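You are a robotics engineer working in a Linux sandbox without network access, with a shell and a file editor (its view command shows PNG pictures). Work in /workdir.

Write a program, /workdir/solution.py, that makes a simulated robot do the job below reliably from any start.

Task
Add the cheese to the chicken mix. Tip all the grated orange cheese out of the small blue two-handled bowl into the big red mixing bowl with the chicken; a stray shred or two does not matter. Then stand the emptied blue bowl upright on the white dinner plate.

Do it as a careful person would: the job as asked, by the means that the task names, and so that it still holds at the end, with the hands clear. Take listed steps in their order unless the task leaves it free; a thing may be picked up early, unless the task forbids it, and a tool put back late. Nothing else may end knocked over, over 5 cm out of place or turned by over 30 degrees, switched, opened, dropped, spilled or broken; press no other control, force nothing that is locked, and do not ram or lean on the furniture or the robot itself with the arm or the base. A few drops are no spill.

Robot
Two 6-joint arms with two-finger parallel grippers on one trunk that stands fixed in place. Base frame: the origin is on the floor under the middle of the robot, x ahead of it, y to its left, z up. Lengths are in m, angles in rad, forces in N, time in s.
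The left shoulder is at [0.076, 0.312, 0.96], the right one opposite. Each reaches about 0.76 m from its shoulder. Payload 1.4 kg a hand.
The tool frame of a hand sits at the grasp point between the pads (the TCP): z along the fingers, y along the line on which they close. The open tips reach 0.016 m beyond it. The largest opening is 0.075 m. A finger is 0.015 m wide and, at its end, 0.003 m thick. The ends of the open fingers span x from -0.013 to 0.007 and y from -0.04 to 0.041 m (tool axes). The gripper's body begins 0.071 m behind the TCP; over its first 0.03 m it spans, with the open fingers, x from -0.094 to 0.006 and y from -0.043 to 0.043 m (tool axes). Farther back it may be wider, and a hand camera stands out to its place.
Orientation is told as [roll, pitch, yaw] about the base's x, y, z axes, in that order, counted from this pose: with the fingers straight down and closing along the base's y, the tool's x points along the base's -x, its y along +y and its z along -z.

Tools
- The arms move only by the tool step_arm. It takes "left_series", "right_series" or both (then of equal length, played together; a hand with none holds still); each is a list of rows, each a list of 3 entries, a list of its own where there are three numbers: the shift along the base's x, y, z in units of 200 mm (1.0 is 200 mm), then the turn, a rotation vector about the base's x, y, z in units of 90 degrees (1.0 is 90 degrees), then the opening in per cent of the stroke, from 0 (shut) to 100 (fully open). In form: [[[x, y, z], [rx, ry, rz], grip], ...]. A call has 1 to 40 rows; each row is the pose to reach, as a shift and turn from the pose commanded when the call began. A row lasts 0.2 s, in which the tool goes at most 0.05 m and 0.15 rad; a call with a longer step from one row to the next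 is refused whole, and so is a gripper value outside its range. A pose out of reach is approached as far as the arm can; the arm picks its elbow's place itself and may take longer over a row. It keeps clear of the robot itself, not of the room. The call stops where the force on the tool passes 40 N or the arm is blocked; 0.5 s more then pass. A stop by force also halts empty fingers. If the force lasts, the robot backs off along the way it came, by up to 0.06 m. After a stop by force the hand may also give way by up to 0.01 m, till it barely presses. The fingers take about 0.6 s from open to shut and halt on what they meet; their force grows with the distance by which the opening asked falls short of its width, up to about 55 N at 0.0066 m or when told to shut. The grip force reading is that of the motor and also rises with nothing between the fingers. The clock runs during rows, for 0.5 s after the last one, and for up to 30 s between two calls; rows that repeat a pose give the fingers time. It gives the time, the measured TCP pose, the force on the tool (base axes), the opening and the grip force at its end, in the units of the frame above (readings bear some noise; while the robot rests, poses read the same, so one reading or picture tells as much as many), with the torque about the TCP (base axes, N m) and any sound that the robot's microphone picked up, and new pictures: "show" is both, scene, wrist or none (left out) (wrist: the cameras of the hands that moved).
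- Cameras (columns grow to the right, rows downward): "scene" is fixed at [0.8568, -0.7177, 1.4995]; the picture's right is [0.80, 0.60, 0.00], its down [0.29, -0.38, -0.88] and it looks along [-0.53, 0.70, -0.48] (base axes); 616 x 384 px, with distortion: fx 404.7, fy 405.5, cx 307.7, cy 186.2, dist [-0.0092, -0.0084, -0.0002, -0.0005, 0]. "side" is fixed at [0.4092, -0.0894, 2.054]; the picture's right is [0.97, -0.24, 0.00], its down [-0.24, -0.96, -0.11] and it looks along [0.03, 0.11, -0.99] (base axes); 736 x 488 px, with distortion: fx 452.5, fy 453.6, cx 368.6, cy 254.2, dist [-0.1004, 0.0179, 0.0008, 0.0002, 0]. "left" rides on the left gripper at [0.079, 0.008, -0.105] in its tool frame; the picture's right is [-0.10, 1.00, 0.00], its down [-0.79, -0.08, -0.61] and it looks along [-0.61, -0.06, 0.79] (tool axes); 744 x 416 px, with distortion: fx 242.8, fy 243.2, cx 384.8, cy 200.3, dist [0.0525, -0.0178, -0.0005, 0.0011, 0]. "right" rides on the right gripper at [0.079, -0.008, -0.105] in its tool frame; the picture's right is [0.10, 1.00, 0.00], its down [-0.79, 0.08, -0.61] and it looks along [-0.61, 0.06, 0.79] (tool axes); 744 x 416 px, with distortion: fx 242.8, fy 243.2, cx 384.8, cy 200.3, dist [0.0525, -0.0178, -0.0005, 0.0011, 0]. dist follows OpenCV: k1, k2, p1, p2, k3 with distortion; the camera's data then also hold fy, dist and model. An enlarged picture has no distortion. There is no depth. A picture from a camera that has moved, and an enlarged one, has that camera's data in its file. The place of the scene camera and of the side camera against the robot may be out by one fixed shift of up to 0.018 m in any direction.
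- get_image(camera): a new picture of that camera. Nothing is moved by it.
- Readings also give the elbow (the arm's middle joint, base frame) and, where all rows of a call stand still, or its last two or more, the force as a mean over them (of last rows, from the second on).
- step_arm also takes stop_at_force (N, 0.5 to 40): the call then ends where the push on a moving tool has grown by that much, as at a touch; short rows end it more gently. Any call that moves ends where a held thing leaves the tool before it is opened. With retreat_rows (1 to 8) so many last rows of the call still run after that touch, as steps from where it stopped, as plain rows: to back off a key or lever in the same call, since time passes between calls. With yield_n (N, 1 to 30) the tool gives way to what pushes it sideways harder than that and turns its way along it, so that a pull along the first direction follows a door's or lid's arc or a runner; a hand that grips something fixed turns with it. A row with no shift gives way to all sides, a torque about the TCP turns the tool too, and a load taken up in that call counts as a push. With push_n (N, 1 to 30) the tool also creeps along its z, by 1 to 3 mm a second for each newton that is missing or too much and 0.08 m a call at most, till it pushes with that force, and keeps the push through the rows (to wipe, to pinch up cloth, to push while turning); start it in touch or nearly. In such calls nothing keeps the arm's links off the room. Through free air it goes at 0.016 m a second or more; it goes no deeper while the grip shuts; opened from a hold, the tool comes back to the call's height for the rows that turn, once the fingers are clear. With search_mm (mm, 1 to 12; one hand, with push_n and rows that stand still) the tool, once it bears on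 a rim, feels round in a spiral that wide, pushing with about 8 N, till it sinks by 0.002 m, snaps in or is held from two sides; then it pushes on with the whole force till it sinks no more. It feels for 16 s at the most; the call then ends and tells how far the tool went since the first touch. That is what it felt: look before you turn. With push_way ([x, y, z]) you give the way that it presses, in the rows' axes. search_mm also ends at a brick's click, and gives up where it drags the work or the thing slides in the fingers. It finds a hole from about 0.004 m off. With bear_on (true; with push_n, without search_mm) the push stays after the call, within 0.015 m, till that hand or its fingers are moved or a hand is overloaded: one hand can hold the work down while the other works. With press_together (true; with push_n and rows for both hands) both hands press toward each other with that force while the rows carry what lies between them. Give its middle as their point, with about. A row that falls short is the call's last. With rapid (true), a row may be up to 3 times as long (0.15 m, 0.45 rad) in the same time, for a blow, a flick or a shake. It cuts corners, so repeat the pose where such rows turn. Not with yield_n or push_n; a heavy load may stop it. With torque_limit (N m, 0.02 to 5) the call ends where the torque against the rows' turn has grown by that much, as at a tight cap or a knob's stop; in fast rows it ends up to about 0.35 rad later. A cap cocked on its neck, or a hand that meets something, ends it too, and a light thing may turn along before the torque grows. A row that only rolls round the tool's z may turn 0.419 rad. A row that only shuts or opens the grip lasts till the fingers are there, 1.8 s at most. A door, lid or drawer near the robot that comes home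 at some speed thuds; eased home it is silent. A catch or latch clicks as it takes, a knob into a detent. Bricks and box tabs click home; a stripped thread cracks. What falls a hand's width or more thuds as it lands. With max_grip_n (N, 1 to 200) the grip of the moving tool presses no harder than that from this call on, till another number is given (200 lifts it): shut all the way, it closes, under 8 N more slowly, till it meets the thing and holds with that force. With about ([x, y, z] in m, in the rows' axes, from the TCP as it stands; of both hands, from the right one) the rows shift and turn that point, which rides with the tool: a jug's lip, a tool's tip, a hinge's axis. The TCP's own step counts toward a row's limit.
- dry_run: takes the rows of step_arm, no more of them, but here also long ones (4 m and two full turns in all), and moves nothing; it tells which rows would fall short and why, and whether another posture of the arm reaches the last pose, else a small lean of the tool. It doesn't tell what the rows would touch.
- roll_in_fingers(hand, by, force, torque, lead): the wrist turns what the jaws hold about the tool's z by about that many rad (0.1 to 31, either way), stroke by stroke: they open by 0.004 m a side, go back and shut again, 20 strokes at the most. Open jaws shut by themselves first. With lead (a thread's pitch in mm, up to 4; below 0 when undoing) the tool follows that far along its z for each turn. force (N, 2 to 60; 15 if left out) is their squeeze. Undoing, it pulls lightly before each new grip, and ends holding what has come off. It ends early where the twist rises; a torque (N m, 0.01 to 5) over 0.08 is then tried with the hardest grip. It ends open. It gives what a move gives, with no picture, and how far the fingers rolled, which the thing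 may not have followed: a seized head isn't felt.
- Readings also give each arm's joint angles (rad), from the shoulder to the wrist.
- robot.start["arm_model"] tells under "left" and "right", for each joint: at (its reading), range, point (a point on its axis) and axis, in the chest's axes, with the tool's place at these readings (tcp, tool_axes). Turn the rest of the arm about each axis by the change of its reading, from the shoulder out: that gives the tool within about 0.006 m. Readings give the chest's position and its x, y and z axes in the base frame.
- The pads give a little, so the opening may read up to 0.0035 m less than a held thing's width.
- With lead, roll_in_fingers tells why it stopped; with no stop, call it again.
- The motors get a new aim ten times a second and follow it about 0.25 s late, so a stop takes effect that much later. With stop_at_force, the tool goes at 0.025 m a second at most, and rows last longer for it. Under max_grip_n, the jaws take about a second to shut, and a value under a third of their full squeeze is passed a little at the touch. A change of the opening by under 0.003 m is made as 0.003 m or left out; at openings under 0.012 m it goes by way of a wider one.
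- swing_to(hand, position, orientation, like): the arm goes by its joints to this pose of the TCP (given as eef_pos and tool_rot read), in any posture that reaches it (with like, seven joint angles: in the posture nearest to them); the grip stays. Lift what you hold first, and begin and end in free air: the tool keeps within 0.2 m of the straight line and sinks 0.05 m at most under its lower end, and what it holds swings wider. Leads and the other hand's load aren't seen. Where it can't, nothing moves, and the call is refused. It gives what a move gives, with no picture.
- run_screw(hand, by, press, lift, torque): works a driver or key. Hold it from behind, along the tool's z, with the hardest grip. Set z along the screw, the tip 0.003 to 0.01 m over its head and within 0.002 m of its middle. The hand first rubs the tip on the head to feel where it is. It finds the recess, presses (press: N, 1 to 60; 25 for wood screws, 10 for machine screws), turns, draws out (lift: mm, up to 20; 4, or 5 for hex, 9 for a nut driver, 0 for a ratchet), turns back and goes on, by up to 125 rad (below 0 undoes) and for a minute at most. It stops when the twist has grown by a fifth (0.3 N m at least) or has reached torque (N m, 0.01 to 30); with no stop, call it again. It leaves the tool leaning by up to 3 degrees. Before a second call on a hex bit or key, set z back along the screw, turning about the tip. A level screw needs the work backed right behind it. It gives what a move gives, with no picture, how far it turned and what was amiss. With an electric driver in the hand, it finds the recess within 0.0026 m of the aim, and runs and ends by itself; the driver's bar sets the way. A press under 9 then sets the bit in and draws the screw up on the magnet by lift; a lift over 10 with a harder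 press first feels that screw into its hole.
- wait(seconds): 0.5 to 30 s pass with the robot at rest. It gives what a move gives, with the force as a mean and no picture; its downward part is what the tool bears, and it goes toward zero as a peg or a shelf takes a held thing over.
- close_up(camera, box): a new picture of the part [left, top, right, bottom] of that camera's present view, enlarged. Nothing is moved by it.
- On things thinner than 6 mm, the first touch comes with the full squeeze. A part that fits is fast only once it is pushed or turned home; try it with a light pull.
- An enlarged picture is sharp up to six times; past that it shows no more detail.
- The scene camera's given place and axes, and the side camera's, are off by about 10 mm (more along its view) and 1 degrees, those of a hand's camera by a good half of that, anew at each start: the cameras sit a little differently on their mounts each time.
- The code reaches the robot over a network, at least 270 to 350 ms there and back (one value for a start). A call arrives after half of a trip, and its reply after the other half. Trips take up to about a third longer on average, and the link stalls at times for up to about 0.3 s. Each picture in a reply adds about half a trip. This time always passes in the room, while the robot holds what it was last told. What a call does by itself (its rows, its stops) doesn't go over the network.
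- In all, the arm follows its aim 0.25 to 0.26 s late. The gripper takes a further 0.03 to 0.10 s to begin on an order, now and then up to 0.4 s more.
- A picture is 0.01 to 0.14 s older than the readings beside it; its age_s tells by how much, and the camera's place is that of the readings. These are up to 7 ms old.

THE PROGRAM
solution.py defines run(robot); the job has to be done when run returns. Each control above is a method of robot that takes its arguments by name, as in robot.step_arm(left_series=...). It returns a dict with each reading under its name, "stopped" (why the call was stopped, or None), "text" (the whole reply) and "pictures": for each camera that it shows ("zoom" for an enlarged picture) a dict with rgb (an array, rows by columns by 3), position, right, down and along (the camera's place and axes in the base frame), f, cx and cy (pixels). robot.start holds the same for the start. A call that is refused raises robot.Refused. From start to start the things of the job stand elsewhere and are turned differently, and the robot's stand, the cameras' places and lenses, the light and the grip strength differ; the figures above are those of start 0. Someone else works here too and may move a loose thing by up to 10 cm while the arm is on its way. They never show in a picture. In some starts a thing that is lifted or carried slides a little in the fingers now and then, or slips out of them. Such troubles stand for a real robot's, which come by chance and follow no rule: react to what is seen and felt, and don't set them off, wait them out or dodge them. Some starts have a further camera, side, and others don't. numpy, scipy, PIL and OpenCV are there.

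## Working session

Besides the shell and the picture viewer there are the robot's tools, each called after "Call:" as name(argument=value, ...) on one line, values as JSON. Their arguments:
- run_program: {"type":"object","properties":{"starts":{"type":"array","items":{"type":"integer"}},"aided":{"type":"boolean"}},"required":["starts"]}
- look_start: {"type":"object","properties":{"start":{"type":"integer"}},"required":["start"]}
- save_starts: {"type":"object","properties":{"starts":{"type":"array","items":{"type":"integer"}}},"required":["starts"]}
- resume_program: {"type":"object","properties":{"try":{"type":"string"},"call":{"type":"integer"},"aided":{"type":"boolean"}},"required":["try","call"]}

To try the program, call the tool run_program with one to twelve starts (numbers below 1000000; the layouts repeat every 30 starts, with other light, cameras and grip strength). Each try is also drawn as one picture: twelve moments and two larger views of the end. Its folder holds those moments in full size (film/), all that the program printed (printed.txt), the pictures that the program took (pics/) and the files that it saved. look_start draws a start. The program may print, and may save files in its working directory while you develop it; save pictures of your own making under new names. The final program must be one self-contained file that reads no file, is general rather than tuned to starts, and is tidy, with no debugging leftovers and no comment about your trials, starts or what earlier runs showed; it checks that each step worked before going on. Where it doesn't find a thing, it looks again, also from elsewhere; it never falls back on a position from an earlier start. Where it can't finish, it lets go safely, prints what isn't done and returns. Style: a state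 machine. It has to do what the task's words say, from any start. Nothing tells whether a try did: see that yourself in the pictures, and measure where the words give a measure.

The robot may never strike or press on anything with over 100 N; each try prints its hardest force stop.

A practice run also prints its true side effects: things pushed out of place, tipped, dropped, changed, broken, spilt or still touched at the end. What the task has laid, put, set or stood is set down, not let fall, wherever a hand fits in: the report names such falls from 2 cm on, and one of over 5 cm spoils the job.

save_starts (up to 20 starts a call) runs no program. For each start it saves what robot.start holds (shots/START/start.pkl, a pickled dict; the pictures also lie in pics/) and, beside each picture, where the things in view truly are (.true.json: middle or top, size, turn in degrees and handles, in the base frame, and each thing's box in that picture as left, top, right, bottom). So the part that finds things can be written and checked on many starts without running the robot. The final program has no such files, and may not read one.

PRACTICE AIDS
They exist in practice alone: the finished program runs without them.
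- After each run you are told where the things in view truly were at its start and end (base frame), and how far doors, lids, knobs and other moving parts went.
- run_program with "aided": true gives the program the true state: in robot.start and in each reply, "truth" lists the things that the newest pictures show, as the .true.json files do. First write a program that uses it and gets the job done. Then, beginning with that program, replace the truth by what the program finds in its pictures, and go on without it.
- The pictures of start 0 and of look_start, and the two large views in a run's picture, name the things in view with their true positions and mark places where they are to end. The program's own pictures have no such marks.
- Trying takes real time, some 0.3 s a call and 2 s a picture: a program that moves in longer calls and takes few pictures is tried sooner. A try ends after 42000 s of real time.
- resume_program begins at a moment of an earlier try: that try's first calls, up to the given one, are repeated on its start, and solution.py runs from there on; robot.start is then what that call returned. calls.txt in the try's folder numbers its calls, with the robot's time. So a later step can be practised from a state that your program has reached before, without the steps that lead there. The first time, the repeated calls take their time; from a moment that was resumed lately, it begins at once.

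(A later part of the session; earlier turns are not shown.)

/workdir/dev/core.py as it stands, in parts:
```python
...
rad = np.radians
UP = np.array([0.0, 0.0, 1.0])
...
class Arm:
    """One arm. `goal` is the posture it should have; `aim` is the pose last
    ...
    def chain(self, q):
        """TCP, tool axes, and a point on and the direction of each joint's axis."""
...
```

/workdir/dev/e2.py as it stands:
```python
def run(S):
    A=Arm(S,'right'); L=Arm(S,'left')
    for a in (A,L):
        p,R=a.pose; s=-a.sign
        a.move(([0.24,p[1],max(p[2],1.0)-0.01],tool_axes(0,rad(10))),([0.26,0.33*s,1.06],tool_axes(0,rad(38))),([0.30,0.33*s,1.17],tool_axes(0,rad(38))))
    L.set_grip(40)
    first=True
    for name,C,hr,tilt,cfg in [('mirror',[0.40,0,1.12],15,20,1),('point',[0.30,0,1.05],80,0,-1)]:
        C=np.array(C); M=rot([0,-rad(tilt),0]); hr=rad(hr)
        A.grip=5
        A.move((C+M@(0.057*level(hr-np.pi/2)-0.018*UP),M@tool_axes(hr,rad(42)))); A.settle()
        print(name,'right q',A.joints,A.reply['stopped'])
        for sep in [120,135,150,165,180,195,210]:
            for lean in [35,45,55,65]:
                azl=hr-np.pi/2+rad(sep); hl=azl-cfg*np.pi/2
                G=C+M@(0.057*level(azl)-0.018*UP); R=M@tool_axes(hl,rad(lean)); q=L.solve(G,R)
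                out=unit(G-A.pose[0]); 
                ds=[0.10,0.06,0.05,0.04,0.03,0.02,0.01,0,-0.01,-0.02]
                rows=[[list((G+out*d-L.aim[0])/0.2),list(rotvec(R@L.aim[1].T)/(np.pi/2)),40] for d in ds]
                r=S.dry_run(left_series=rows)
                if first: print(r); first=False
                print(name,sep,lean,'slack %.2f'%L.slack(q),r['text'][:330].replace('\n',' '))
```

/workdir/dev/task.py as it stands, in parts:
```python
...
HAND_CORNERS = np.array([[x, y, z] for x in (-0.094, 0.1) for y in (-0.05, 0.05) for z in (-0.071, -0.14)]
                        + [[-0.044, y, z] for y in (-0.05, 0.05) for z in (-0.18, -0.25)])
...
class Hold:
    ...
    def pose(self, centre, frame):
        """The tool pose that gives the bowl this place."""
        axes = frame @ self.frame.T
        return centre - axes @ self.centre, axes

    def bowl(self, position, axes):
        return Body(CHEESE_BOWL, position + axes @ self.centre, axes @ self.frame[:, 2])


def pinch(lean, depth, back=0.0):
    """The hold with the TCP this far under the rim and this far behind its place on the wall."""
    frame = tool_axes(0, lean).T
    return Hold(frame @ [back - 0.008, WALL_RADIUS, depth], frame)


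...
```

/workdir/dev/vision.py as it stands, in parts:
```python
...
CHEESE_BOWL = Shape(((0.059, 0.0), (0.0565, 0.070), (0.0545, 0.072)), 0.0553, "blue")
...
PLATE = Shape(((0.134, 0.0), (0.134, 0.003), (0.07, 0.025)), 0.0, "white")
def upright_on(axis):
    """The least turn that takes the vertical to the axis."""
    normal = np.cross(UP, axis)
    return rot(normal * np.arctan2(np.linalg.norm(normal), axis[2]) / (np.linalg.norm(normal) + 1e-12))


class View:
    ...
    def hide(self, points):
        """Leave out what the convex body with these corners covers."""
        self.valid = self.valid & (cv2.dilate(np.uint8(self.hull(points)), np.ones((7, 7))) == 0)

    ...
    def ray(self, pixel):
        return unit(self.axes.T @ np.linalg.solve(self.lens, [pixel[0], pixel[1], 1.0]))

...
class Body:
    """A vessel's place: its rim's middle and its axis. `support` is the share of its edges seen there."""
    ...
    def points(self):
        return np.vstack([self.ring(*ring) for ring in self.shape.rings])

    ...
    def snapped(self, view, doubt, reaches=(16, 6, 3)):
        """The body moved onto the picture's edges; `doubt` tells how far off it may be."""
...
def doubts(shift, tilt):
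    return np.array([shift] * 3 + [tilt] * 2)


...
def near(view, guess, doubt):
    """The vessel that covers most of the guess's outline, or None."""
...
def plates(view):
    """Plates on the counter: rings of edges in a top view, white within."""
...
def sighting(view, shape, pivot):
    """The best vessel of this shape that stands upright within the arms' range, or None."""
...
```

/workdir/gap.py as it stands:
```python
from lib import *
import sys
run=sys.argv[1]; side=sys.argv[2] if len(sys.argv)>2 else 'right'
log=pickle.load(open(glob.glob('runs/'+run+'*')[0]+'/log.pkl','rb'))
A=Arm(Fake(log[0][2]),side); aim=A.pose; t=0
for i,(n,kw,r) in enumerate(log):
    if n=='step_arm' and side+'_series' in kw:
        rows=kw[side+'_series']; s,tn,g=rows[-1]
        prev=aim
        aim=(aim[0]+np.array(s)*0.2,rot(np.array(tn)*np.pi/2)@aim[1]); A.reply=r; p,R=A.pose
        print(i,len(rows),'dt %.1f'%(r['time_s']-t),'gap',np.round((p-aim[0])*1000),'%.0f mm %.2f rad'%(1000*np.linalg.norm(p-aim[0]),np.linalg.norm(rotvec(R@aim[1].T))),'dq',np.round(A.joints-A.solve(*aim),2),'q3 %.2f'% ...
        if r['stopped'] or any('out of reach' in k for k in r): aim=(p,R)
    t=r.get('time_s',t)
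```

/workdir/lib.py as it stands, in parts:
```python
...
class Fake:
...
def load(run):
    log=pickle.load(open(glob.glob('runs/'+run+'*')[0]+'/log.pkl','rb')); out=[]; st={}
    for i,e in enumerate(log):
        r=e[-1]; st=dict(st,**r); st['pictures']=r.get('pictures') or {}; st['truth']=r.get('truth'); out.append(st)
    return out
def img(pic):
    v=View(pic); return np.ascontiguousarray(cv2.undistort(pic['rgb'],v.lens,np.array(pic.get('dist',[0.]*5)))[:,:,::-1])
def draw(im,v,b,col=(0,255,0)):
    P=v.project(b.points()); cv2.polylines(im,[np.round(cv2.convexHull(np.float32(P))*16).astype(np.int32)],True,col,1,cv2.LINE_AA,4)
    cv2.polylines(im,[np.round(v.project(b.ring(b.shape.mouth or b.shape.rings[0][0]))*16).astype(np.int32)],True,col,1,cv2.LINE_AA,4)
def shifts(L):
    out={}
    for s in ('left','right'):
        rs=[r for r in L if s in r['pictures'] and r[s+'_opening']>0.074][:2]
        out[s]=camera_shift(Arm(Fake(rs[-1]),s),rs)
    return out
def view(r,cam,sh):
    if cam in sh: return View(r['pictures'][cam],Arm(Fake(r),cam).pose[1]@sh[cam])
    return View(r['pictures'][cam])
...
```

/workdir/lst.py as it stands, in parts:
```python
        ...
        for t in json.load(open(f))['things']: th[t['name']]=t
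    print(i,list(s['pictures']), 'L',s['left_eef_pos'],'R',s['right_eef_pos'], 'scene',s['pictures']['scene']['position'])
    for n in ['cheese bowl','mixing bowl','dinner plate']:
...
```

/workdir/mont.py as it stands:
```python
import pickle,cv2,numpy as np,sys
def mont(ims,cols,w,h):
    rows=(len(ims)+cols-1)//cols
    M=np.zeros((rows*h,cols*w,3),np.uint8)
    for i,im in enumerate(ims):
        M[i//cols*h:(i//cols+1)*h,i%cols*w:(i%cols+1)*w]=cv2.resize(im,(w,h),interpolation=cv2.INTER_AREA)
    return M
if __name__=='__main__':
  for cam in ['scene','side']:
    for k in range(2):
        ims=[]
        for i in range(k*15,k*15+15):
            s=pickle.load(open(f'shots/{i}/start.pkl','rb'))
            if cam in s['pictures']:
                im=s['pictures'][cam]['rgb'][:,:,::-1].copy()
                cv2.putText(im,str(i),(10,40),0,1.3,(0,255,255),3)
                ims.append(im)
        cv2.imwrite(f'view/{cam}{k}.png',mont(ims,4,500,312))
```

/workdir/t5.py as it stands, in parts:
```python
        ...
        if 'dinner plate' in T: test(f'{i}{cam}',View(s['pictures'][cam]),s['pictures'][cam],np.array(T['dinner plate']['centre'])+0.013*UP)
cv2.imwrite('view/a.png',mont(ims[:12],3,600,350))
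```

```bash
cd /workdir; for r in runs/017*; do echo $r; cat $r/printed.txt | grep -v " sighting"; done
```

```text
runs/017_start0
== 0 prepare t 0
   3 camera_shift [-3  6  2]
   6 camera_shift [ 4  0 -2]
   7 locate white at [520 316 935] ax [0. 0.] sup 0.96 err [ 0 -4  1]
== 7 find t 14
   8 locate red at [ 571   22 1022] ax [0. 0.] sup 0.90 err [1 2 0]
   9 locate blue at [ 486 -294  982] ax [0. 0.] sup 0.79 err [10  4  0]
== 9 pick t 17
   9 easiest_grip (array([-29.,  45.]), 'az 1', 'handles 130', 129.0)
   11 sight_bowl r blue at [ 479 -297  973] ax [ 1. -1.] sup 0.79 err [ 2  1 -9] miss [-1 -1  2]
   11 easiest_grip (array([-25.,  45.]), 'az 0', 'handles 130', 129.0)
   15 sight_bowl r blue at [ 478 -298  979] ax [ 1. -1.] sup 0.83 err [ 1  1 -3] miss [0 0 1]
   17 sight_bowl r blue at [ 479 -298  979] ax [ 2. -1.] sup 0.76 err [ 2  0 -3] miss [-1  1  1]
   21 inspect_hold r c [-5 54 27] depth 27 lean 43 side 0 open 7.6 W -0.1/0.0 err [ 2 -1  0] tilt 0
== 23 carry_on t 44
   24 inspect_hold r c [-4 54 27] depth 27 lean 41 side 0 open 7.2 W 6.2/6.1 err [3 2 1] tilt 2
== 24 pour t 44
   25 watch_mixing_bowl (np.False_, 'red at [ 571   22 1022] ax [0. 0.] sup 0.90 err [1 2 0]')
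   27 inspect_hold r c [ 1 56 23] depth 23 lean 37 side 1 open 5.6 W 5.8/6.1 err [4 1 1] tilt 5
   28 watch_mixing_bowl (np.False_, 'red at [ 571   22 1022] ax [0. 0.] sup 0.90 err [1 2 0]')
   28 steepest_tilt 132 short [np.float64(0.0), np.float64(0.0), np.float64(0.0)]
== 31 inspect t 74
   33 inspect_hold r c [ 2 56 12] depth 12 lean 32 side 1 open 4.0 W 4.9/4.2 err [ 6 -1 -2] tilt 73
   !! 34 step_arm None ['row 10 (row 10: the arm would meet the other arm; short by 0.027 m and 0.087 rad)']
inspect: left hand out of reach, approached as far as the arm can
== 35 recover t 83
   35 let_go l W -0.0 miss [1 1 0]
== 38 carry_on t 91
   39 inspect_hold r c [ 3 56 11] depth 11 lean 32 side 1 open 4.0 W 4.2/4.2 err [ 7 -1 -2] tilt 73
== 39 pour t 92
   40 watch_mixing_bowl (np.False_, 'red at [ 571   22 1022] ax [0. 0.] sup 0.90 err [1 2 0]')
   42 inspect_hold r c [ 5 58  6] depth 6 lean 33 side 2 open 3.6 W 3.5/4.2 err [ 3  0 -2] tilt 3
== 42 carry_on t 101
   43 inspect_hold r c [ 5 58  6] depth 6 lean 33 side 2 open 3.6 W 3.6/4.2 err [ 3  1 -2] tilt 3
== 43 set_back t 102
   47 let_go r W -0.3 miss [1 2 3]
== 50 find t 122
   51 locate red at [ 572   20 1022] ax [0. 0.] sup 0.90 err [2 0 0]
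   52 locate blue at [ 485 -301  982] ax [0. 0.] sup 0.78 err [8 1 0]
== 52 pick t 124
   52 easiest_grip (array([-40.,  45.]), 'az -0', 'handles 115', 117.0)
   54 sight_bowl r blue at [ 479 -302  974] ax [ 2. -1.] sup 0.80 err [ 1  1 -8] miss [-2  0  2]
   54 easiest_grip (array([-35.,  45.]), 'az -0', 'handles 120', 117.0)
   58 sight_bowl r blue at [ 479 -303  979] ax [ 1. -1.] sup 0.79 err [ 1  0 -3] miss [0 0 1]
   60 sight_bowl r blue at [ 481 -304  979] ax [ 2. -1.] sup 0.74 err [ 3 -1 -3] miss [1 0 1]
   64 inspect_hold r c [-4 54 26] depth 26 lean 43 side 0 open 7.2 W -0.4/0.0 err [ 3 -1  0] tilt 0
== 66 carry_on t 151
   67 inspect_hold r c [-4 54 26] depth 26 lean 42 side 0 open 7.2 W 4.2/5.3 err [3 1 0] tilt 1
== 67 pour t 152
   68 watch_mixing_bowl (np.False_, 'red at [ 572   20 1022] ax [0. 0.] sup 0.90 err [2 0 0]')
   70 inspect_hold r c [-3 55 25] depth 25 lean 43 side 0 open 7.2 W 3.5/5.3 err [2 1 1] tilt 1
   71 watch_mixing_bowl (np.False_, 'red at [ 572   20 1022] ax [0. 0.] sup 0.90 err [2 0 0]')
   71 steepest_tilt 134 short [np.float64(0.0), np.float64(0.0), np.float64(0.0)]
== 74 inspect t 182
   76 inspect_hold r c [-4 55 31] depth 31 lean 42 side -1 open 4.8 W 5.0/4.2 err [-3 -4 -2] tilt 75
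   79 cheese_in 0.0
== 80 carry_on t 196
   81 inspect_hold r c [-4 55 31] depth 31 lean 41 side -1 open 4.8 W 5.0/4.2 err [-3 -5 -2] tilt 75
== 81 hand_over t 197
   83 inspect_hold r c [ 2 56 25] depth 25 lean 28 side -1 open 4.8 W 3.9/4.2 err [-1 -1  1] tilt 29
   85 sight_bowl l blue at [ 284   -2 1117] ax [-26. -12.] sup 0.63 err [14 -4  6] miss [ 1  2 -2]
   88 sight_bowl l blue at [ 282    2 1120] ax [-26. -12.] sup 0.63 err [13  1  8] miss [0 0 1]
   90 sight_bowl l blue at [ 281    0 1120] ax [-26. -12.] sup 0.61 err [12 -1  8] miss [ 0 -1 -1]
   94 inspect_hold l c [-6 54 26] depth 26 lean 42 side 0 open 8.4 W -0.4/0.0 err [ 7 -2 10] tilt 28
   98 let_go r W -0.1 miss [ 4 -7 -1]
   !! 100 step_arm None ['row 9 (row 9: the arm would meet the other arm; short by 0.005 m and 0.0 rad)']
hand_over: right hand out of reach, approached as far as the arm can
== 101 recover t 238
   101 let_go r W 0.0 miss [1 0 0]
   !! 103 step_arm None ['row 1 (row 1: the arm would meet the other arm; short by 0.004 m and 0.0 rad)']
recover: right hand out of reach, approached as far as the arm can
== 104 recover t 242
   104 let_go r W 0.0 miss [1 0 0]
   !! 106 step_arm None ['row 1 (row 1: the arm would meet the other arm; short by 0.004 m and 0.0 rad)']
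recover: right hand out of reach, approached as far as the arm can
== 107 recover t 245
   107 let_go r W -0.0 miss [1 0 0]
   !! 109 step_arm None ['row 1 (row 1: the arm would meet the other arm; short by 0.004 m and 0.0 rad)']
recover: right hand out of reach, approached as far as the arm can
== 110 recover t 249
   110 let_go r W -0.1 miss [1 0 0]
   !! 112 step_arm None ['row 1 (row 1: the arm would meet the other arm; short by 0.004 m and 0.0 rad)']
recover: right hand out of reach, approached as far as the arm can
== 113 recover t 253
   113 let_go r W -0.0 miss [ 1 -1  0]
   !! 115 step_arm None ['row 1 (row 1: the arm would meet the other arm; short by 0.004 m and 0.0 rad)']
recover: right hand out of reach, approached as far as the arm can
== 116 give_up t 256
Not done: the blue bowl does not stand on the plate.
end t 256.2 calls 116
runs/017_start4
== 0 prepare t 0
   3 camera_shift [0 2 9]
   6 camera_shift [ 6  6 -2]
   7 locate white at [588 353 935] ax [0. 0.] sup 0.96 err [0 9 1]
== 7 find t 14
   8 locate red at [ 666   32 1022] ax [0. 0.] sup 0.90 err [-4 12  0]
   9 locate blue at [ 542 -339  982] ax [0. 0.] sup 0.83 err [19  2  0]
== 9 pick t 17
   9 easiest_grip (array([-50.,  45.]), 'az -5', 'handles 105', 102.0)
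   11 sight_bowl r blue at [ 524 -344  987] ax [-0.  4.] sup 0.79 err [ 1 -5  5] miss [-2  0  0]
   11 easiest_grip (array([-50.,  45.]), 'az -5', 'handles 105', 102.0)
   15 sight_bowl r blue at [ 520 -343  985] ax [1. 4.] sup 0.79 err [-4 -5  3] miss [0 0 1]
   19 sight_bowl r blue at [ 523 -340  986] ax [1. 4.] sup 0.71 err [-1 -1  4] miss [ 0  0 -2]
   23 inspect_hold r c [ 0 55 20] depth 20 lean 43 side 1 open 6.6 W 0.0/0.0 err [-1 -1  6] tilt 2
== 25 carry_on t 47
   26 inspect_hold r c [ 1 57 19] depth 19 lean 43 side 2 open 6.3 W 5.7/6.1 err [2 1 8] tilt 2
== 26 pour t 48
   27 watch_mixing_bowl (np.False_, 'red at [ 666   32 1022] ax [0. 0.] sup 0.90 err [-4 12  0]')
   29 inspect_hold r c [ 0 55 19] depth 19 lean 42 side 2 open 5.9 W 6.3/6.1 err [2 3 8] tilt 3
   30 watch_mixing_bowl (np.False_, 'red at [ 666   32 1022] ax [0. 0.] sup 0.90 err [-4 12  0]')
   30 steepest_tilt 140 short [np.float64(0.055), np.float64(0.005), np.float64(0.0)]
== 33 inspect t 80
   35 inspect_hold r c [ 2 57 15] depth 15 lean 33 side 1 open 4.6 W 4.8/4.2 err [-7 -1 14] tilt 70
   !! 36 step_arm None ['row 10 (row 10: the arm would meet the other arm; short by 0.006 m and 0.017 rad)']
inspect: left hand out of reach, approached as far as the arm can
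== 37 recover t 89
   37 let_go l W 0.2 miss [0 1 0]
== 40 carry_on t 97
   41 inspect_hold r c [ 3 57 15] depth 15 lean 33 side 1 open 4.6 W 4.5/4.2 err [-7  0 14] tilt 70
== 41 pour t 98
   42 watch_mixing_bowl (np.False_, 'red at [ 666   32 1022] ax [0. 0.] sup 0.90 err [-4 12  0]')
   44 inspect_hold r c [ 6 57 11] depth 11 lean 33 side 2 open 4.2 W 3.3/4.2 err [5 1 2] tilt 3
   45 watch_mixing_bowl (np.False_, 'red at [ 666   32 1022] ax [0. 0.] sup 0.90 err [-4 12  0]')
   45 steepest_tilt 140 short [np.float64(0.085), np.float64(0.015), np.float64(0.0)]
   !! 47 step_arm stopped in row 27 (right hand): the arm was blocked; the commanded pose is now the measured one []
pour: stopped in row 27 (right hand): the arm was blocked; the commanded pose is now the measured one
== 49 recover t 132
== 49 carry_on t 132
   50 inspect_hold r c [ 8 57  5] depth 5 lean 29 side 3 open 3.8 W 4.2/4.2 err [7 1 5] tilt 10
== 50 set_back t 133
   56 let_go r W -1.1 miss [ 1 -1 16]
== 59 find t 157
   60 locate red at [ 668   31 1022] ax [0. 0.] sup 0.90 err [-3 10  0]
   61 locate blue at [ 545 -343  982] ax [0. 0.] sup 0.80 err [16 -1  0]
== 61 pick t 159
   61 easiest_grip (array([-60.,  52.]), 'az -5', 'handles 90', 88.0)
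   63 sight_bowl r blue at [ 529 -343  989] ax [1. 3.] sup 0.80 err [ 0 -3  7] miss [-1  0  1]
   63 easiest_grip (array([-60.,  52.]), 'az -5', 'handles 90', 88.0)
   66 sight_bowl r blue at [ 525 -343  987] ax [1. 3.] sup 0.78 err [-5 -3  5] miss [-1  1  0]
   69 sight_bowl r blue at [ 528 -340  987] ax [1. 4.] sup 0.76 err [-2  0  5] miss [ 0  0 -1]
   73 inspect_hold r c [-2 56 21] depth 21 lean 51 side 2 open 8.0 W -0.5/0.0 err [-1  0  6] tilt 1
== 75 carry_on t 187
   76 inspect_hold r c [-3 54 22] depth 22 lean 48 side 2 open 8.0 W 3.5/5.2 err [-1  1 10] tilt 2
== 76 pour t 188
   77 watch_mixing_bowl (np.False_, 'red at [ 668   31 1022] ax [0. 0.] sup 0.90 err [-3 10  0]')
   79 inspect_hold r c [-3 53 22] depth 22 lean 48 side 2 open 8.0 W 3.1/5.2 err [ 2  4 10] tilt 6
   80 watch_mixing_bowl (np.False_, 'red at [ 668   31 1022] ax [0. 0.] sup 0.90 err [-3 10  0]')
   80 steepest_tilt 140 short [np.float64(0.035), np.float64(0.0), np.float64(0.0)]
== 83 inspect t 220
   85 inspect_hold r c [ 2 56 16] depth 16 lean 36 side 2 open 4.9 W 4.9/4.2 err [-7 -1 15] tilt 72
   88 cheese_in 0.0
== 89 carry_on t 234
   90 inspect_hold r c [ 2 56 15] depth 15 lean 36 side 2 open 4.9 W 4.9/4.2 err [-7 -1 15] tilt 72
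== 90 hand_over t 235
   92 inspect_hold r c [ 3 58 15] depth 15 lean 36 side 3 open 4.9 W 3.1/4.2 err [ 4 10  7] tilt 20
   94 sight_bowl l blue at [ 272  -19 1119] ax [-19.   3.] sup 0.71 err [  1 -11   4] miss [ 0  4 -3]
   98 sight_bowl l blue at [ 268  -10 1119] ax [-18.   3.] sup 0.66 err [-3 -2  4] miss [-1  1  0]
   101 sight_bowl l blue at [ 268  -11 1120] ax [-19.   2.] sup 0.63 err [-2 -4  5] miss [-1 -1  0]
   105 inspect_hold l c [-4 53 24] depth 24 lean 43 side 0 open 8.8 W -0.2/0.0 err [-4 -2  9] tilt 20
   109 let_go r W -0.3 miss [ 6 -6  1]
== 113 carry_on t 285
   114 inspect_hold l c [-3 53 24] depth 24 lean 42 side 2 open 8.4 W 3.6/4.2 err [-3 -3 10] tilt 19
== 114 place t 286
   116 inspect_hold l c [ 4 57 19] depth 19 lean 38 side 2 open 7.0 W 4.0/4.2 err [3 4 3] tilt 4
   116 easiest_grip (array([ 6., 45.]), 'az 6', None, 156.0)
   118 inspect_hold l c [ 4 56 19] depth 19 lean 38 side 1 open 6.6 W 3.8/4.2 err [3 3 3] tilt 2
   122 let_go l W 0.2 miss [2 1 4]
== 125 check t 317
   127 locate blue at [611 366 982] ax [0. 0.] sup 0.82 err [20 12 -6]
   133 locate white at [580 333 935] ax [0. 0.] sup 0.00 err [ -8 -11   1]
== 133 find t 330
   134 locate red at [ 668   30 1022] ax [0. 0.] sup 0.90 err [-3  9  0]
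   135 locate blue at [577 360 982] ax [0. 0.] sup 0.90 err [-14   6  -6]
== 135 pick t 334
   135 easiest_grip (array([-18.,  45.]), 'az 7', 'handles 140', 132.0)
   137 sight_bowl l blue at [599 357 989] ax [-1.  0.] sup 0.78 err [8 3 1] miss [-6 -1 -2]
   137 easiest_grip (array([-24.,  45.]), 'az 6', 'handles 135', 132.0)
   143 sight_bowl l blue at [590 352 990] ax [-0.  1.] sup 0.81 err [-1 -2  2] miss [ 0 -1 -3]
   148 sight_bowl l blue at [590 353 991] ax [-0.  1.] sup 0.81 err [-1 -1  3] miss [1 0 2]
   151 sight_bowl l blue at [590 354 991] ax [0. 1.] sup 0.76 err [-1 -1  3] miss [1 0 1]
   155 inspect_hold l c [-2 55 22] depth 22 lean 44 side -0 open 7.0 W -0.1/0.0 err [0 0 5] tilt 2
== 157 carry_on t 372
   158 inspect_hold l c [-3 54 23] depth 23 lean 43 side -0 open 7.0 W 4.9/4.5 err [1 1 8] tilt 1
== 158 place t 373
   160 inspect_hold l c [-2 55 22] depth 22 lean 42 side -0 open 6.6 W 4.9/4.5 err [3 2 6] tilt 2
   160 easiest_grip (array([ 6., 45.]), 'az 6', None, 175.0)
   162 inspect_hold l c [-1 55 21] depth 21 lean 43 side -0 open 6.6 W 4.0/4.5 err [3 2 5] tilt 2
   166 let_go l W -0.2 miss [2 1 7]
== 169 check t 400
   171 locate blue at [612 366 982] ax [0. 0.] sup 0.82 err [22 12 -6]
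   177 locate white at [580 333 935] ax [0. 0.] sup 0.00 err [ -8 -11   1]
== 177 find t 414
   178 locate red at [ 668   31 1022] ax [0. 0.] sup 0.90 err [-3 10  0]
   179 locate blue at [573 359 982] ax [0. 0.] sup 0.91 err [-17   5  -6]
== 179 pick t 417
   179 easiest_grip (array([ 7., 45.]), 'az 7', 'handles 165', 154.0)
   181 sight_bowl l blue at [592 356 991] ax [-0.  2.] sup 0.79 err [3 1 3] miss [-3  1  2]
   181 easiest_grip (array([-4., 45.]), 'az 6', 'handles 155', 154.0)
   185 sight_bowl l blue at [590 354 990] ax [-1.  1.] sup 0.80 err [0 0 2] miss [-2  0 -1]
   189 sight_bowl l blue at [591 354 991] ax [-1.  1.] sup 0.74 err [ 1 -1  3] miss [ 0  0 -1]
   193 inspect_hold l c [ 1 55 16] depth 16 lean 45 side -1 open 6.6 W 0.0/0.0 err [ 1 -2  4] tilt 2
   !! 195 step_arm stopped in row 9 (left hand): the held thing left the tool; the commanded pose is now the measured one []
pick: stopped in row 9 (left hand): the held thing left the tool; the commanded pose is now the measured one
== 196 recover t 448
   196 let_go l W 0.2 miss [-1  0 -2]
== 199 find t 456
   200 locate red at [ 665   30 1022] ax [0. 0.] sup 0.88 err [-6  9  0]
   201 locate blue at [584 350 982] ax [0. 0.] sup 0.84 err [  8  52 -13]
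== 201 pick t 458
   201 easiest_grip (array([-25.,  45.]), 'az 5', 'handles 130', 132.0)
   203 sight_bowl l blue at [586 303 996] ax [1. 9.] sup 0.80 err [ 9 -1  1] miss [-4 -1 -1]
   203 easiest_grip (array([-20.,  45.]), 'az 0', 'handles 135', 132.0)
   207 sight_bowl l blue at [577 300 997] ax [ 2. 10.] sup 0.79 err [ 0 -4  3] miss [ 0  1 -1]
   212 sight_bowl l blue at [577 300 998] ax [ 2. 10.] sup 0.81 err [ 0 -4  4] miss [0 0 0]
   217 sight_bowl l blue at [577 301 998] ax [ 2. 10.] sup 0.76 err [ 0 -3  3] miss [ 0 -1  2]
   221 inspect_hold l c [-2 53 22] depth 22 lean 42 side -0 open 6.6 W 0.1/0.0 err [-1 -2  5] tilt 8
== 223 carry_on t 496
   224 inspect_hold l c [ 2 55 20] depth 20 lean 41 side 0 open 5.9 W 4.5/4.3 err [4 0 5] tilt 10
== 224 place t 497
   226 inspect_hold l c [ 2 57 19] depth 19 lean 36 side -0 open 5.3 W 4.1/4.3 err [4 4 2] tilt 4
   226 easiest_grip (array([ 6., 45.]), 'az 6', None, 171.0)
   228 inspect_hold l c [ 3 56 18] depth 18 lean 35 side -0 open 4.9 W 3.8/4.3 err [4 3 2] tilt 2
   232 let_go l W -0.1 miss [3 0 4]
== 235 check t 523
   237 locate blue at [610 364 982] ax [0. 0.] sup 0.82 err [21 12 -6]
   238 locate white at [587 354 935] ax [0. 0.] sup 0.82 err [-1 11  1]
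end t 527.9 calls 238
```

View /workdir/runs/017_start4/film.png

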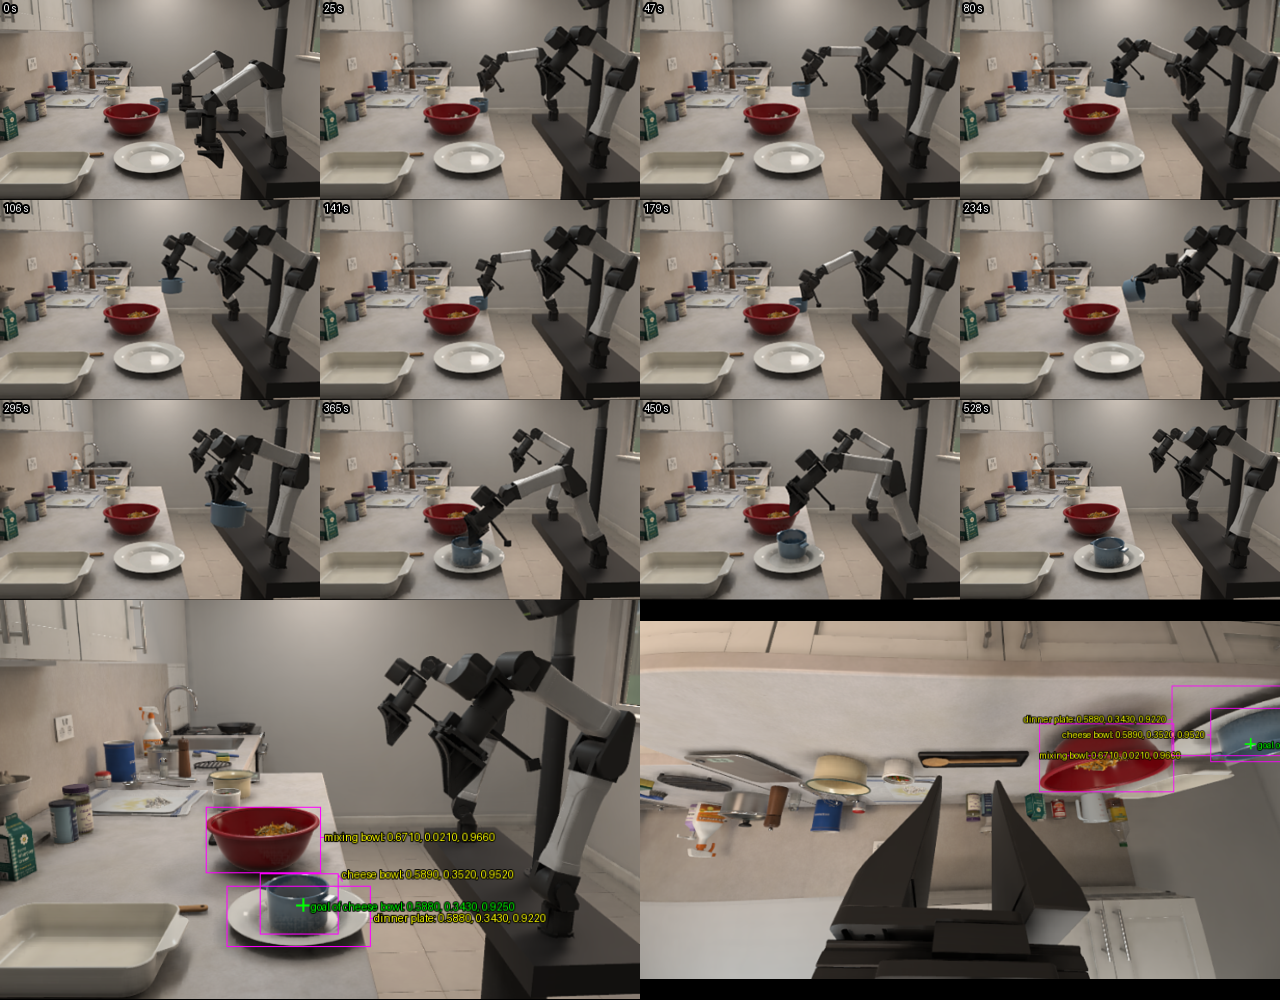

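```bash
cd /workdir; python - <<'EOF'
from lib import *
ims=[]
for run in ('017_start0','017_start4'):
    L=load(run); sh=shifts(L)
    for i,r in enumerate(L):
        if 'zoom' in r['pictures']: ims+= [img(L[i-1]['pictures']['left']),img(r['pictures']['zoom'])]
cv2.imwrite('view/a.png',mont(ims,2,744,430))
def seg(a,b,c,d):
    t=np.linspace(0,1,25)[:,None]; return np.linalg.norm((a+(b-a)*t)[:,None]-(c+(d-c)*t)[None],axis=2).min()
def show(run,i):
    log=pickle.load(open(f'runs/{run}/log.pkl','rb')); r=load(run)[i]
    P={}
    for s in ('right','left'):
        a=Arm(Fake(r),s); p,R,pts,_=a.chain(a.joints); P[s]=dict(elbow=pts[2],j4=pts[3],wrist=pts[4],body=p+R@[-0.044,0,-0.09],back=p+R@[0,0,-0.1],tcp=p,cam=p+R@[0.079,0,-0.105])
    D=sorted((round(float(np.linalg.norm(a-b)),3),k,l) for k,a in P['right'].items() for l,b in P['left'].items())
    print(run,i,[v for k,v in log[i][2].items() if 'out of' in k][:1],D[:7],[d for d in D if d[1]==d[2]])
show('017_start0',34); show('017_start4',36); show('017_start0',100); show('017_start0',77);show('017_start4',86); show('017_start4',111); show('017_start4',105)
L=load('017_start4'); log=pickle.load(open('runs/017_start4/log.pkl','rb'))
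for i in range(192,198): print(i,log[i][0],L[i]['time_s'],L[i]['left_eef_pos'],L[i]['left_opening'],[k for k in log[i][2] if 'sound' in k or 'micro' in k],log[i][2]['text'][-130:].replace('\n','|') if i==195 else '')
print(np.array([r[0] for r in log[195][1]['left_series']])[:,2]*0.2)
EOF
python gap.py 017_start4 | grep -E "^(31|32|33|46|47|48|49|81|82|83) "
```

```text
017_start0 34 ['row 10 (row 10: the arm would meet the other arm; short by 0.027 m and 0.087 rad)'] [(0.104, 'wrist', 'tcp'), (0.111, 'body', 'tcp'), (0.147, 'back', 'tcp'), (0.157, 'wrist', 'body'), (0.16, 'wrist', 'back'), (0.175, 'j4', 'tcp'), (0.182, 'body', 'body')] [(0.182, 'body', 'body'), (0.199, 'tcp', 'tcp'), (0.219, 'wrist', 'wrist'), (0.227, 'back', 'back'), (0.31, 'j4', 'j4'), (0.316, 'cam', 'cam'), (0.544, 'elbow', 'elbow')]
017_start4 36 ['row 10 (row 10: the arm would meet the other arm; short by 0.006 m and 0.017 rad)'] [(0.091, 'body', 'tcp'), (0.095, 'wrist', 'tcp'), (0.13, 'back', 'tcp'), (0.153, 'wrist', 'back'), (0.153, 'wrist', 'body'), (0.167, 'j4', 'tcp'), (0.17, 'body', 'body')] [(0.17, 'body', 'body'), (0.178, 'tcp', 'tcp'), (0.215, 'back', 'back'), (0.215, 'wrist', 'wrist'), (0.306, 'cam', 'cam'), (0.31, 'j4', 'j4'), (0.546, 'elbow', 'elbow')]
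017_start0 100 ['row 9 (row 9: the arm would meet the other arm; short by 0.005 m and 0.0 rad)'] [(0.111, 'tcp', 'body'), (0.117, 'tcp', 'back'), (0.117, 'tcp', 'tcp'), (0.123, 'body', 'body'), (0.13, 'body', 'wrist'), (0.133, 'back', 'body'), (0.147, 'body', 'back')] [(0.117, 'tcp', 'tcp'), (0.123, 'body', 'body'), (0.164, 'back', 'back'), (0.172, 'wrist', 'wrist'), (0.239, 'j4', 'j4'), (0.272, 'cam', 'cam'), (0.608, 'elbow', 'elbow')]
017_start0 77 [] [(0.086, 'body', 'tcp'), (0.086, 'wrist', 'tcp'), (0.124, 'back', 'tcp'), (0.152, 'wrist', 'back'), (0.154, 'wrist', 'body'), (0.157, 'j4', 'tcp'), (0.17, 'wrist', 'cam')] [(0.172, 'body', 'body'), (0.176, 'tcp', 'tcp'), (0.215, 'back', 'back'), (0.219, 'wrist', 'wrist'), (0.304, 'cam', 'cam'), (0.314, 'j4', 'j4'), (0.54, 'elbow', 'elbow')]
017_start4 86 [] [(0.092, 'body', 'tcp'), (0.103, 'wrist', 'tcp'), (0.133, 'back', 'tcp'), (0.167, 'wrist', 'back'), (0.169, 'wrist', 'body'), (0.174, 'j4', 'tcp'), (0.175, 'tcp', 'tcp')] [(0.175, 'tcp', 'tcp'), (0.177, 'body', 'body'), (0.222, 'back', 'back'), (0.231, 'wrist', 'wrist'), (0.314, 'cam', 'cam'), (0.33, 'j4', 'j4'), (0.552, 'elbow', 'elbow')]
017_start4 111 [] [(0.116, 'tcp', 'body'), (0.129, 'tcp', 'back'), (0.133, 'tcp', 'tcp'), (0.138, 'body', 'body'), (0.148, 'back', 'body'), (0.149, 'body', 'wrist'), (0.156, 'tcp', 'wrist')] [(0.133, 'tcp', 'tcp'), (0.138, 'body', 'body'), (0.183, 'back', 'back'), (0.198, 'wrist', 'wrist'), (0.276, 'j4', 'j4'), (0.286, 'cam', 'cam'), (0.603, 'elbow', 'elbow')]
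017_start4 105 [] [(0.116, 'tcp', 'tcp'), (0.119, 'body', 'body'), (0.137, 'back', 'body'), (0.144, 'body', 'back'), (0.146, 'tcp', 'back'), (0.146, 'tcp', 'body'), (0.147, 'back', 'tcp')] [(0.116, 'tcp', 'tcp'), (0.119, 'body', 'body'), (0.166, 'back', 'back'), (0.181, 'wrist', 'wrist'), (0.257, 'j4', 'j4'), (0.271, 'cam', 'cam'), (0.625, 'elbow', 'elbow')]
192 step_arm 440.4 [0.597, 0.2986, 0.9781] 0.0066 [] 
193 step_arm 441.4 [0.597, 0.2986, 0.9781] 0.0066 [] 
194 step_arm 444.5 [0.5944, 0.2973, 0.9994] 0.0066 [] 
195 step_arm 447.1 [0.5743, 0.3002, 1.1002] 0.0 []  0.0, 1.0]]|stops so far: 1|stopped in row 9 (left hand): the held thing left the tool; the commanded pose is now the measured one
196 swing_to 448.1 [0.5732, 0.2998, 1.098] 0.0 [] 
197 step_arm 449.9 [0.5732, 0.2999, 1.098] 0.0339 [] 
[0.011  0.022  0.033  0.044  0.0549 0.0659 0.0768 0.0877 0.0877]
31 36 dt 8.7 gap [ 20.  12. -35.] 42 mm 0.17 rad dq [ 0.    0.01  0.02  0.11 -0.    0.04] q3 1.36 F [-5.8, -1.5, -0.6] camz 1.194 
32 27 dt 6.2 gap [ 26.  16. -59.] 66 mm 0.20 rad dq [ 0.    0.06  0.01  0.1  -0.02  0.03] q3 1.36 F [5.8, 2.0, -5.4] camz 1.173 
33 32 dt 7.3 gap [ -5.  -3. -34.] 34 mm 0.13 rad dq [ 0.    0.03  0.02  0.06  0.01 -0.03] q3 0.64 F [12.9, 6.6, 5.5] camz 1.147 
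46 36 dt 8.5 gap [ 23.  15. -43.] 51 mm 0.18 rad dq [ 0.    0.02  0.02  0.11 -0.    0.03] q3 1.42 F [4.5, 2.1, -3.6] camz 1.166 
47 27 dt 6.8 gap [ 43.  25. -88.] 101 mm 0.33 rad dq [ 0.    0.07  0.02  0.2  -0.02  0.06] q3 1.42 F [0.8, 0.5, -1.2] camz 1.129 stopped in row 27 (right hand): the arm was b
49 31 dt 7.2 gap [-26. -14.  27.] 40 mm 0.27 rad dq [ 0.06  0.2  -0.53  0.51  0.17 -0.09] q3 0.66 F [10.4, 4.4, 7.1] camz 1.174 
81 36 dt 8.3 gap [-5. -1. 20.] 20 mm 0.06 rad dq [-0.    0.01 -0.05 -0.04 -0.02  0.08] q3 1.28 F [-0.8, 1.1, -0.7] camz 1.206 
82 27 dt 6.3 gap [ 3.  2. -5.] 6 mm 0.06 rad dq [-0.    0.04 -0.05 -0.04 -0.03  0.08] q3 1.28 F [5.2, 2.0, -5.9] camz 1.184 
83 32 dt 7.4 gap [-25. -14.  10.] 30 mm 0.30 rad dq [ 0.05  0.16 -0.46  0.51  0.18 -0.1 ] q3 0.66 F [14.6, 5.9, 4.9] camz 1.127 
```

View /workdir/view/a.png

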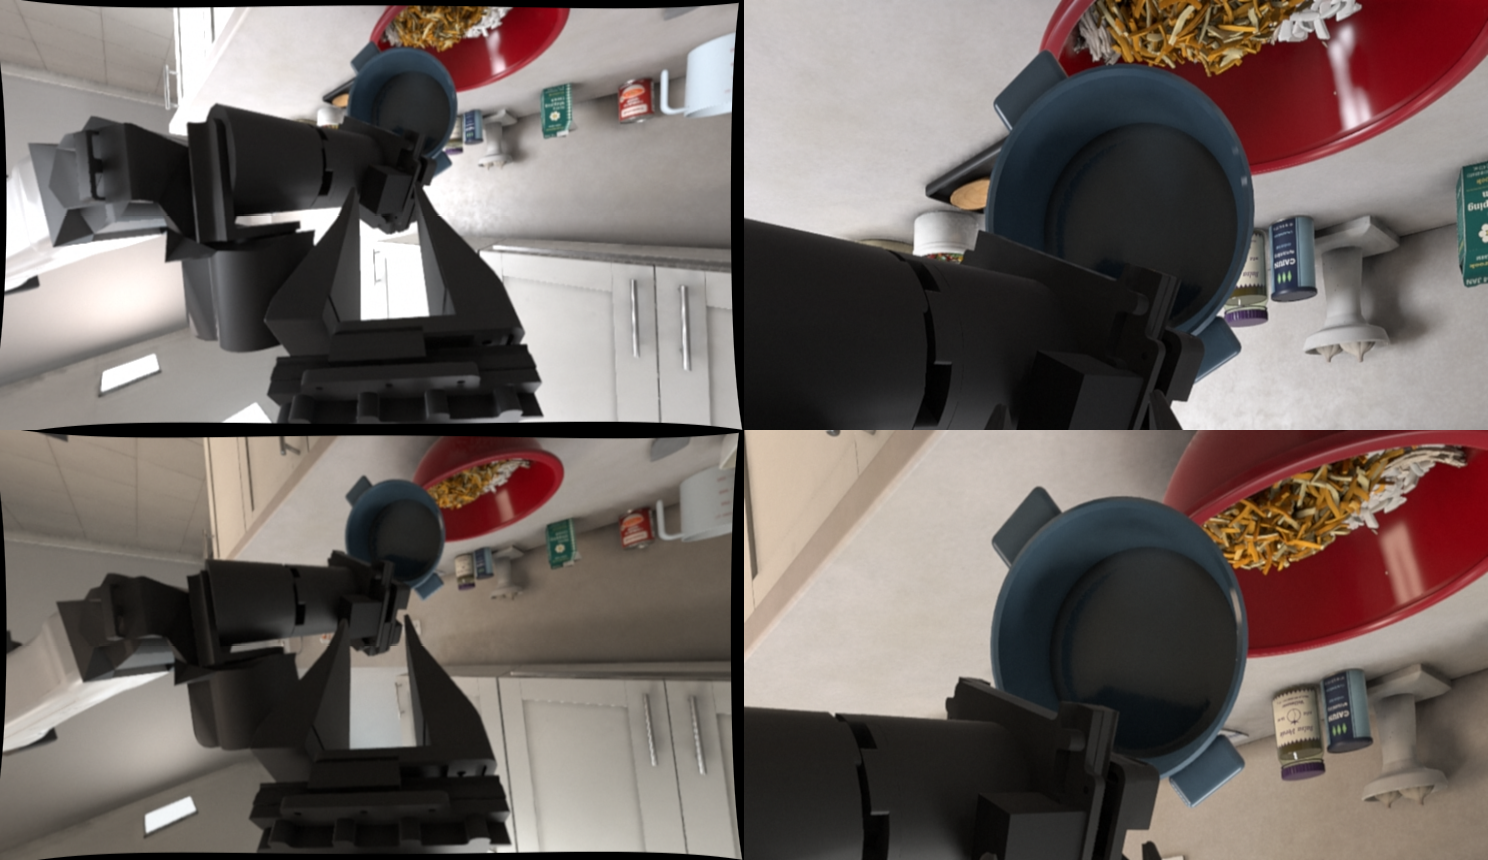

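```bash
cd /workdir; cat > t7.py <<'EOF'
from lib import *
exec(open('dev/task.py').read())
L=load('017_start4'); sh=shifts(L); ims=[]
P=np.array([0.588,0.343,0.935])
for i in (116,118,162,228):
    r=L[i]; a=Arm(Fake(r),'left'); v=view(r,'left',sh); p,R=a.pose; h=pinch(rad(40),0.02)
    b=near(v,h.bowl(p,R),doubts(0.008,0.08)); v.hide(b.points()); v.hide(p+np.array([[0,0,0.02],*HAND_CORNERS[:4]*[0.5,1,1]])@R.T)
    im=img(r['pictures']['left']); im[~v.valid]//=3
    t0=time.time(); s=sighting(v,PLATE,p); o=[]
    for off in ([0,0,0],[0.02,0,0],[0,0.03,0],[-0.05,0,0],[0,-0.05,0],[0.07,0.07,0]):
        g=Body(PLATE,P+off,UP).snapped(v,doubts(0.015,0.05),(24,10,4,3)); o.append('%s %.2f'%(np.round((g.centre-P)*1000),g.support))
        if not any(off): draw(im,v,g)
    print(i,None if s is None else (np.round((s.centre-P)*1000),s.support),o); ims.append(im)
for i in (127,171,237,201):
    r=L[i]; a=Arm(Fake(r),'left'); v=view(r,'left',sh); b=sighting(v,CHEESE_BOWL,a.pose[0]); v.hide(Body(CHEESE_BOWL,b.centre,b.axis).points()); s=sighting(v,PLATE,a.pose[0])
    T={t['name']:t for t in r['truth']}; im=img(r['pictures']['left']); draw(im,v,b)
    if s is not None:
        draw(im,v,s); mid=b.centre-0.036*b.axis; ray=mid-v.position; hit=v.position+ray*((s.centre+0.02*s.axis-v.position)@s.axis)/(ray@s.axis)
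        print(i,s.support,'raw',np.round(((mid-s.centre)@upright_on(s.axis))*1000),'ray',np.round((hit-s.centre)@upright_on(s.axis)*1000),'tilt',np.degrees(np.arccos(b.axis@s.axis)).round(1),'true',np.round((np.array(T['cheese bowl']['centre'])-T['dinner plate']['centre'])*1000),T['cheese bowl']['tilt'])
    else: print(i,None,[q.support for q in plates(v)])
    if i in (127,201): ims.append(im)
cv2.imwrite('view/a.png',mont(ims,2,744,416))
EOF
python t7.py
```

```text
116 (array([10., 12., 13.]), 0.9403131535625511) ['[10. 12. 13.] 0.93', '[10. 12. 13.] 0.94', '[10. 12. 13.] 0.94', '[-8.  9. 13.] 0.59', '[  5. -51.   5.] 0.23', '[51. 30. -1.] 0.46']
118 None ['[0. 0. 0.] 0.00', '[20.  0.  0.] 0.00', '[ 0. 30.  0.] 0.00', '[-50.   0.   0.] 0.00', '[  0. -50.   0.] 0.00', '[65. 49. -3.] 0.06']
162 None ['[0. 0. 0.] 0.00', '[20.  0.  0.] 0.00', '[ 0. 30.  0.] 0.00', '[-50.   0.   0.] 0.00', '[  0. -50.   0.] 0.00', '[79. 65. -1.] 0.03']
228 None ['[0. 0. 0.] 0.00', '[20.  0.  0.] 0.00', '[ 0. 30.  0.] 0.00', '[-50.   0.   0.] 0.00', '[  0. -50.   0.] 0.00', '[55. 88. 15.] 0.47']
127 0.9526260728344373 raw [22. 11.  6.] ray [-3. 10. 20.] tilt 0.3 true [ 3. 10. 30.] 0
171 0.9489805782785319 raw [22. 11.  5.] ray [-3. 10. 20.] tilt 0.4 true [ 2. 10. 30.] 0
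237 0.955368449392454 raw [20. 10.  6.] ray [-4.  9. 20.] tilt 0.3 true [ 1.  9. 30.] 0Traceback (most recent call last):
  File "/workdir/t7.py", line 15, in <module>
    r=L[i]; a=Arm(Fake(r),'left'); v=view(r,'left',sh); b=sighting(v,CHEESE_BOWL,a.pose[0]); v.hide(Body(CHEESE_BOWL,b.centre,b.axis).points()); s=sighting(v,PLATE,a.pose[0])
                                     ~~~~^^^^^^^^^^^^^
  File "/workdir/lib.py", line 24, in view
    if cam in sh: return View(r['pictures'][cam],Arm(Fake(r),cam).pose[1]@sh[cam])
                              ~~~~~~~~~~~~~^^^^^
KeyError: 'left'
```

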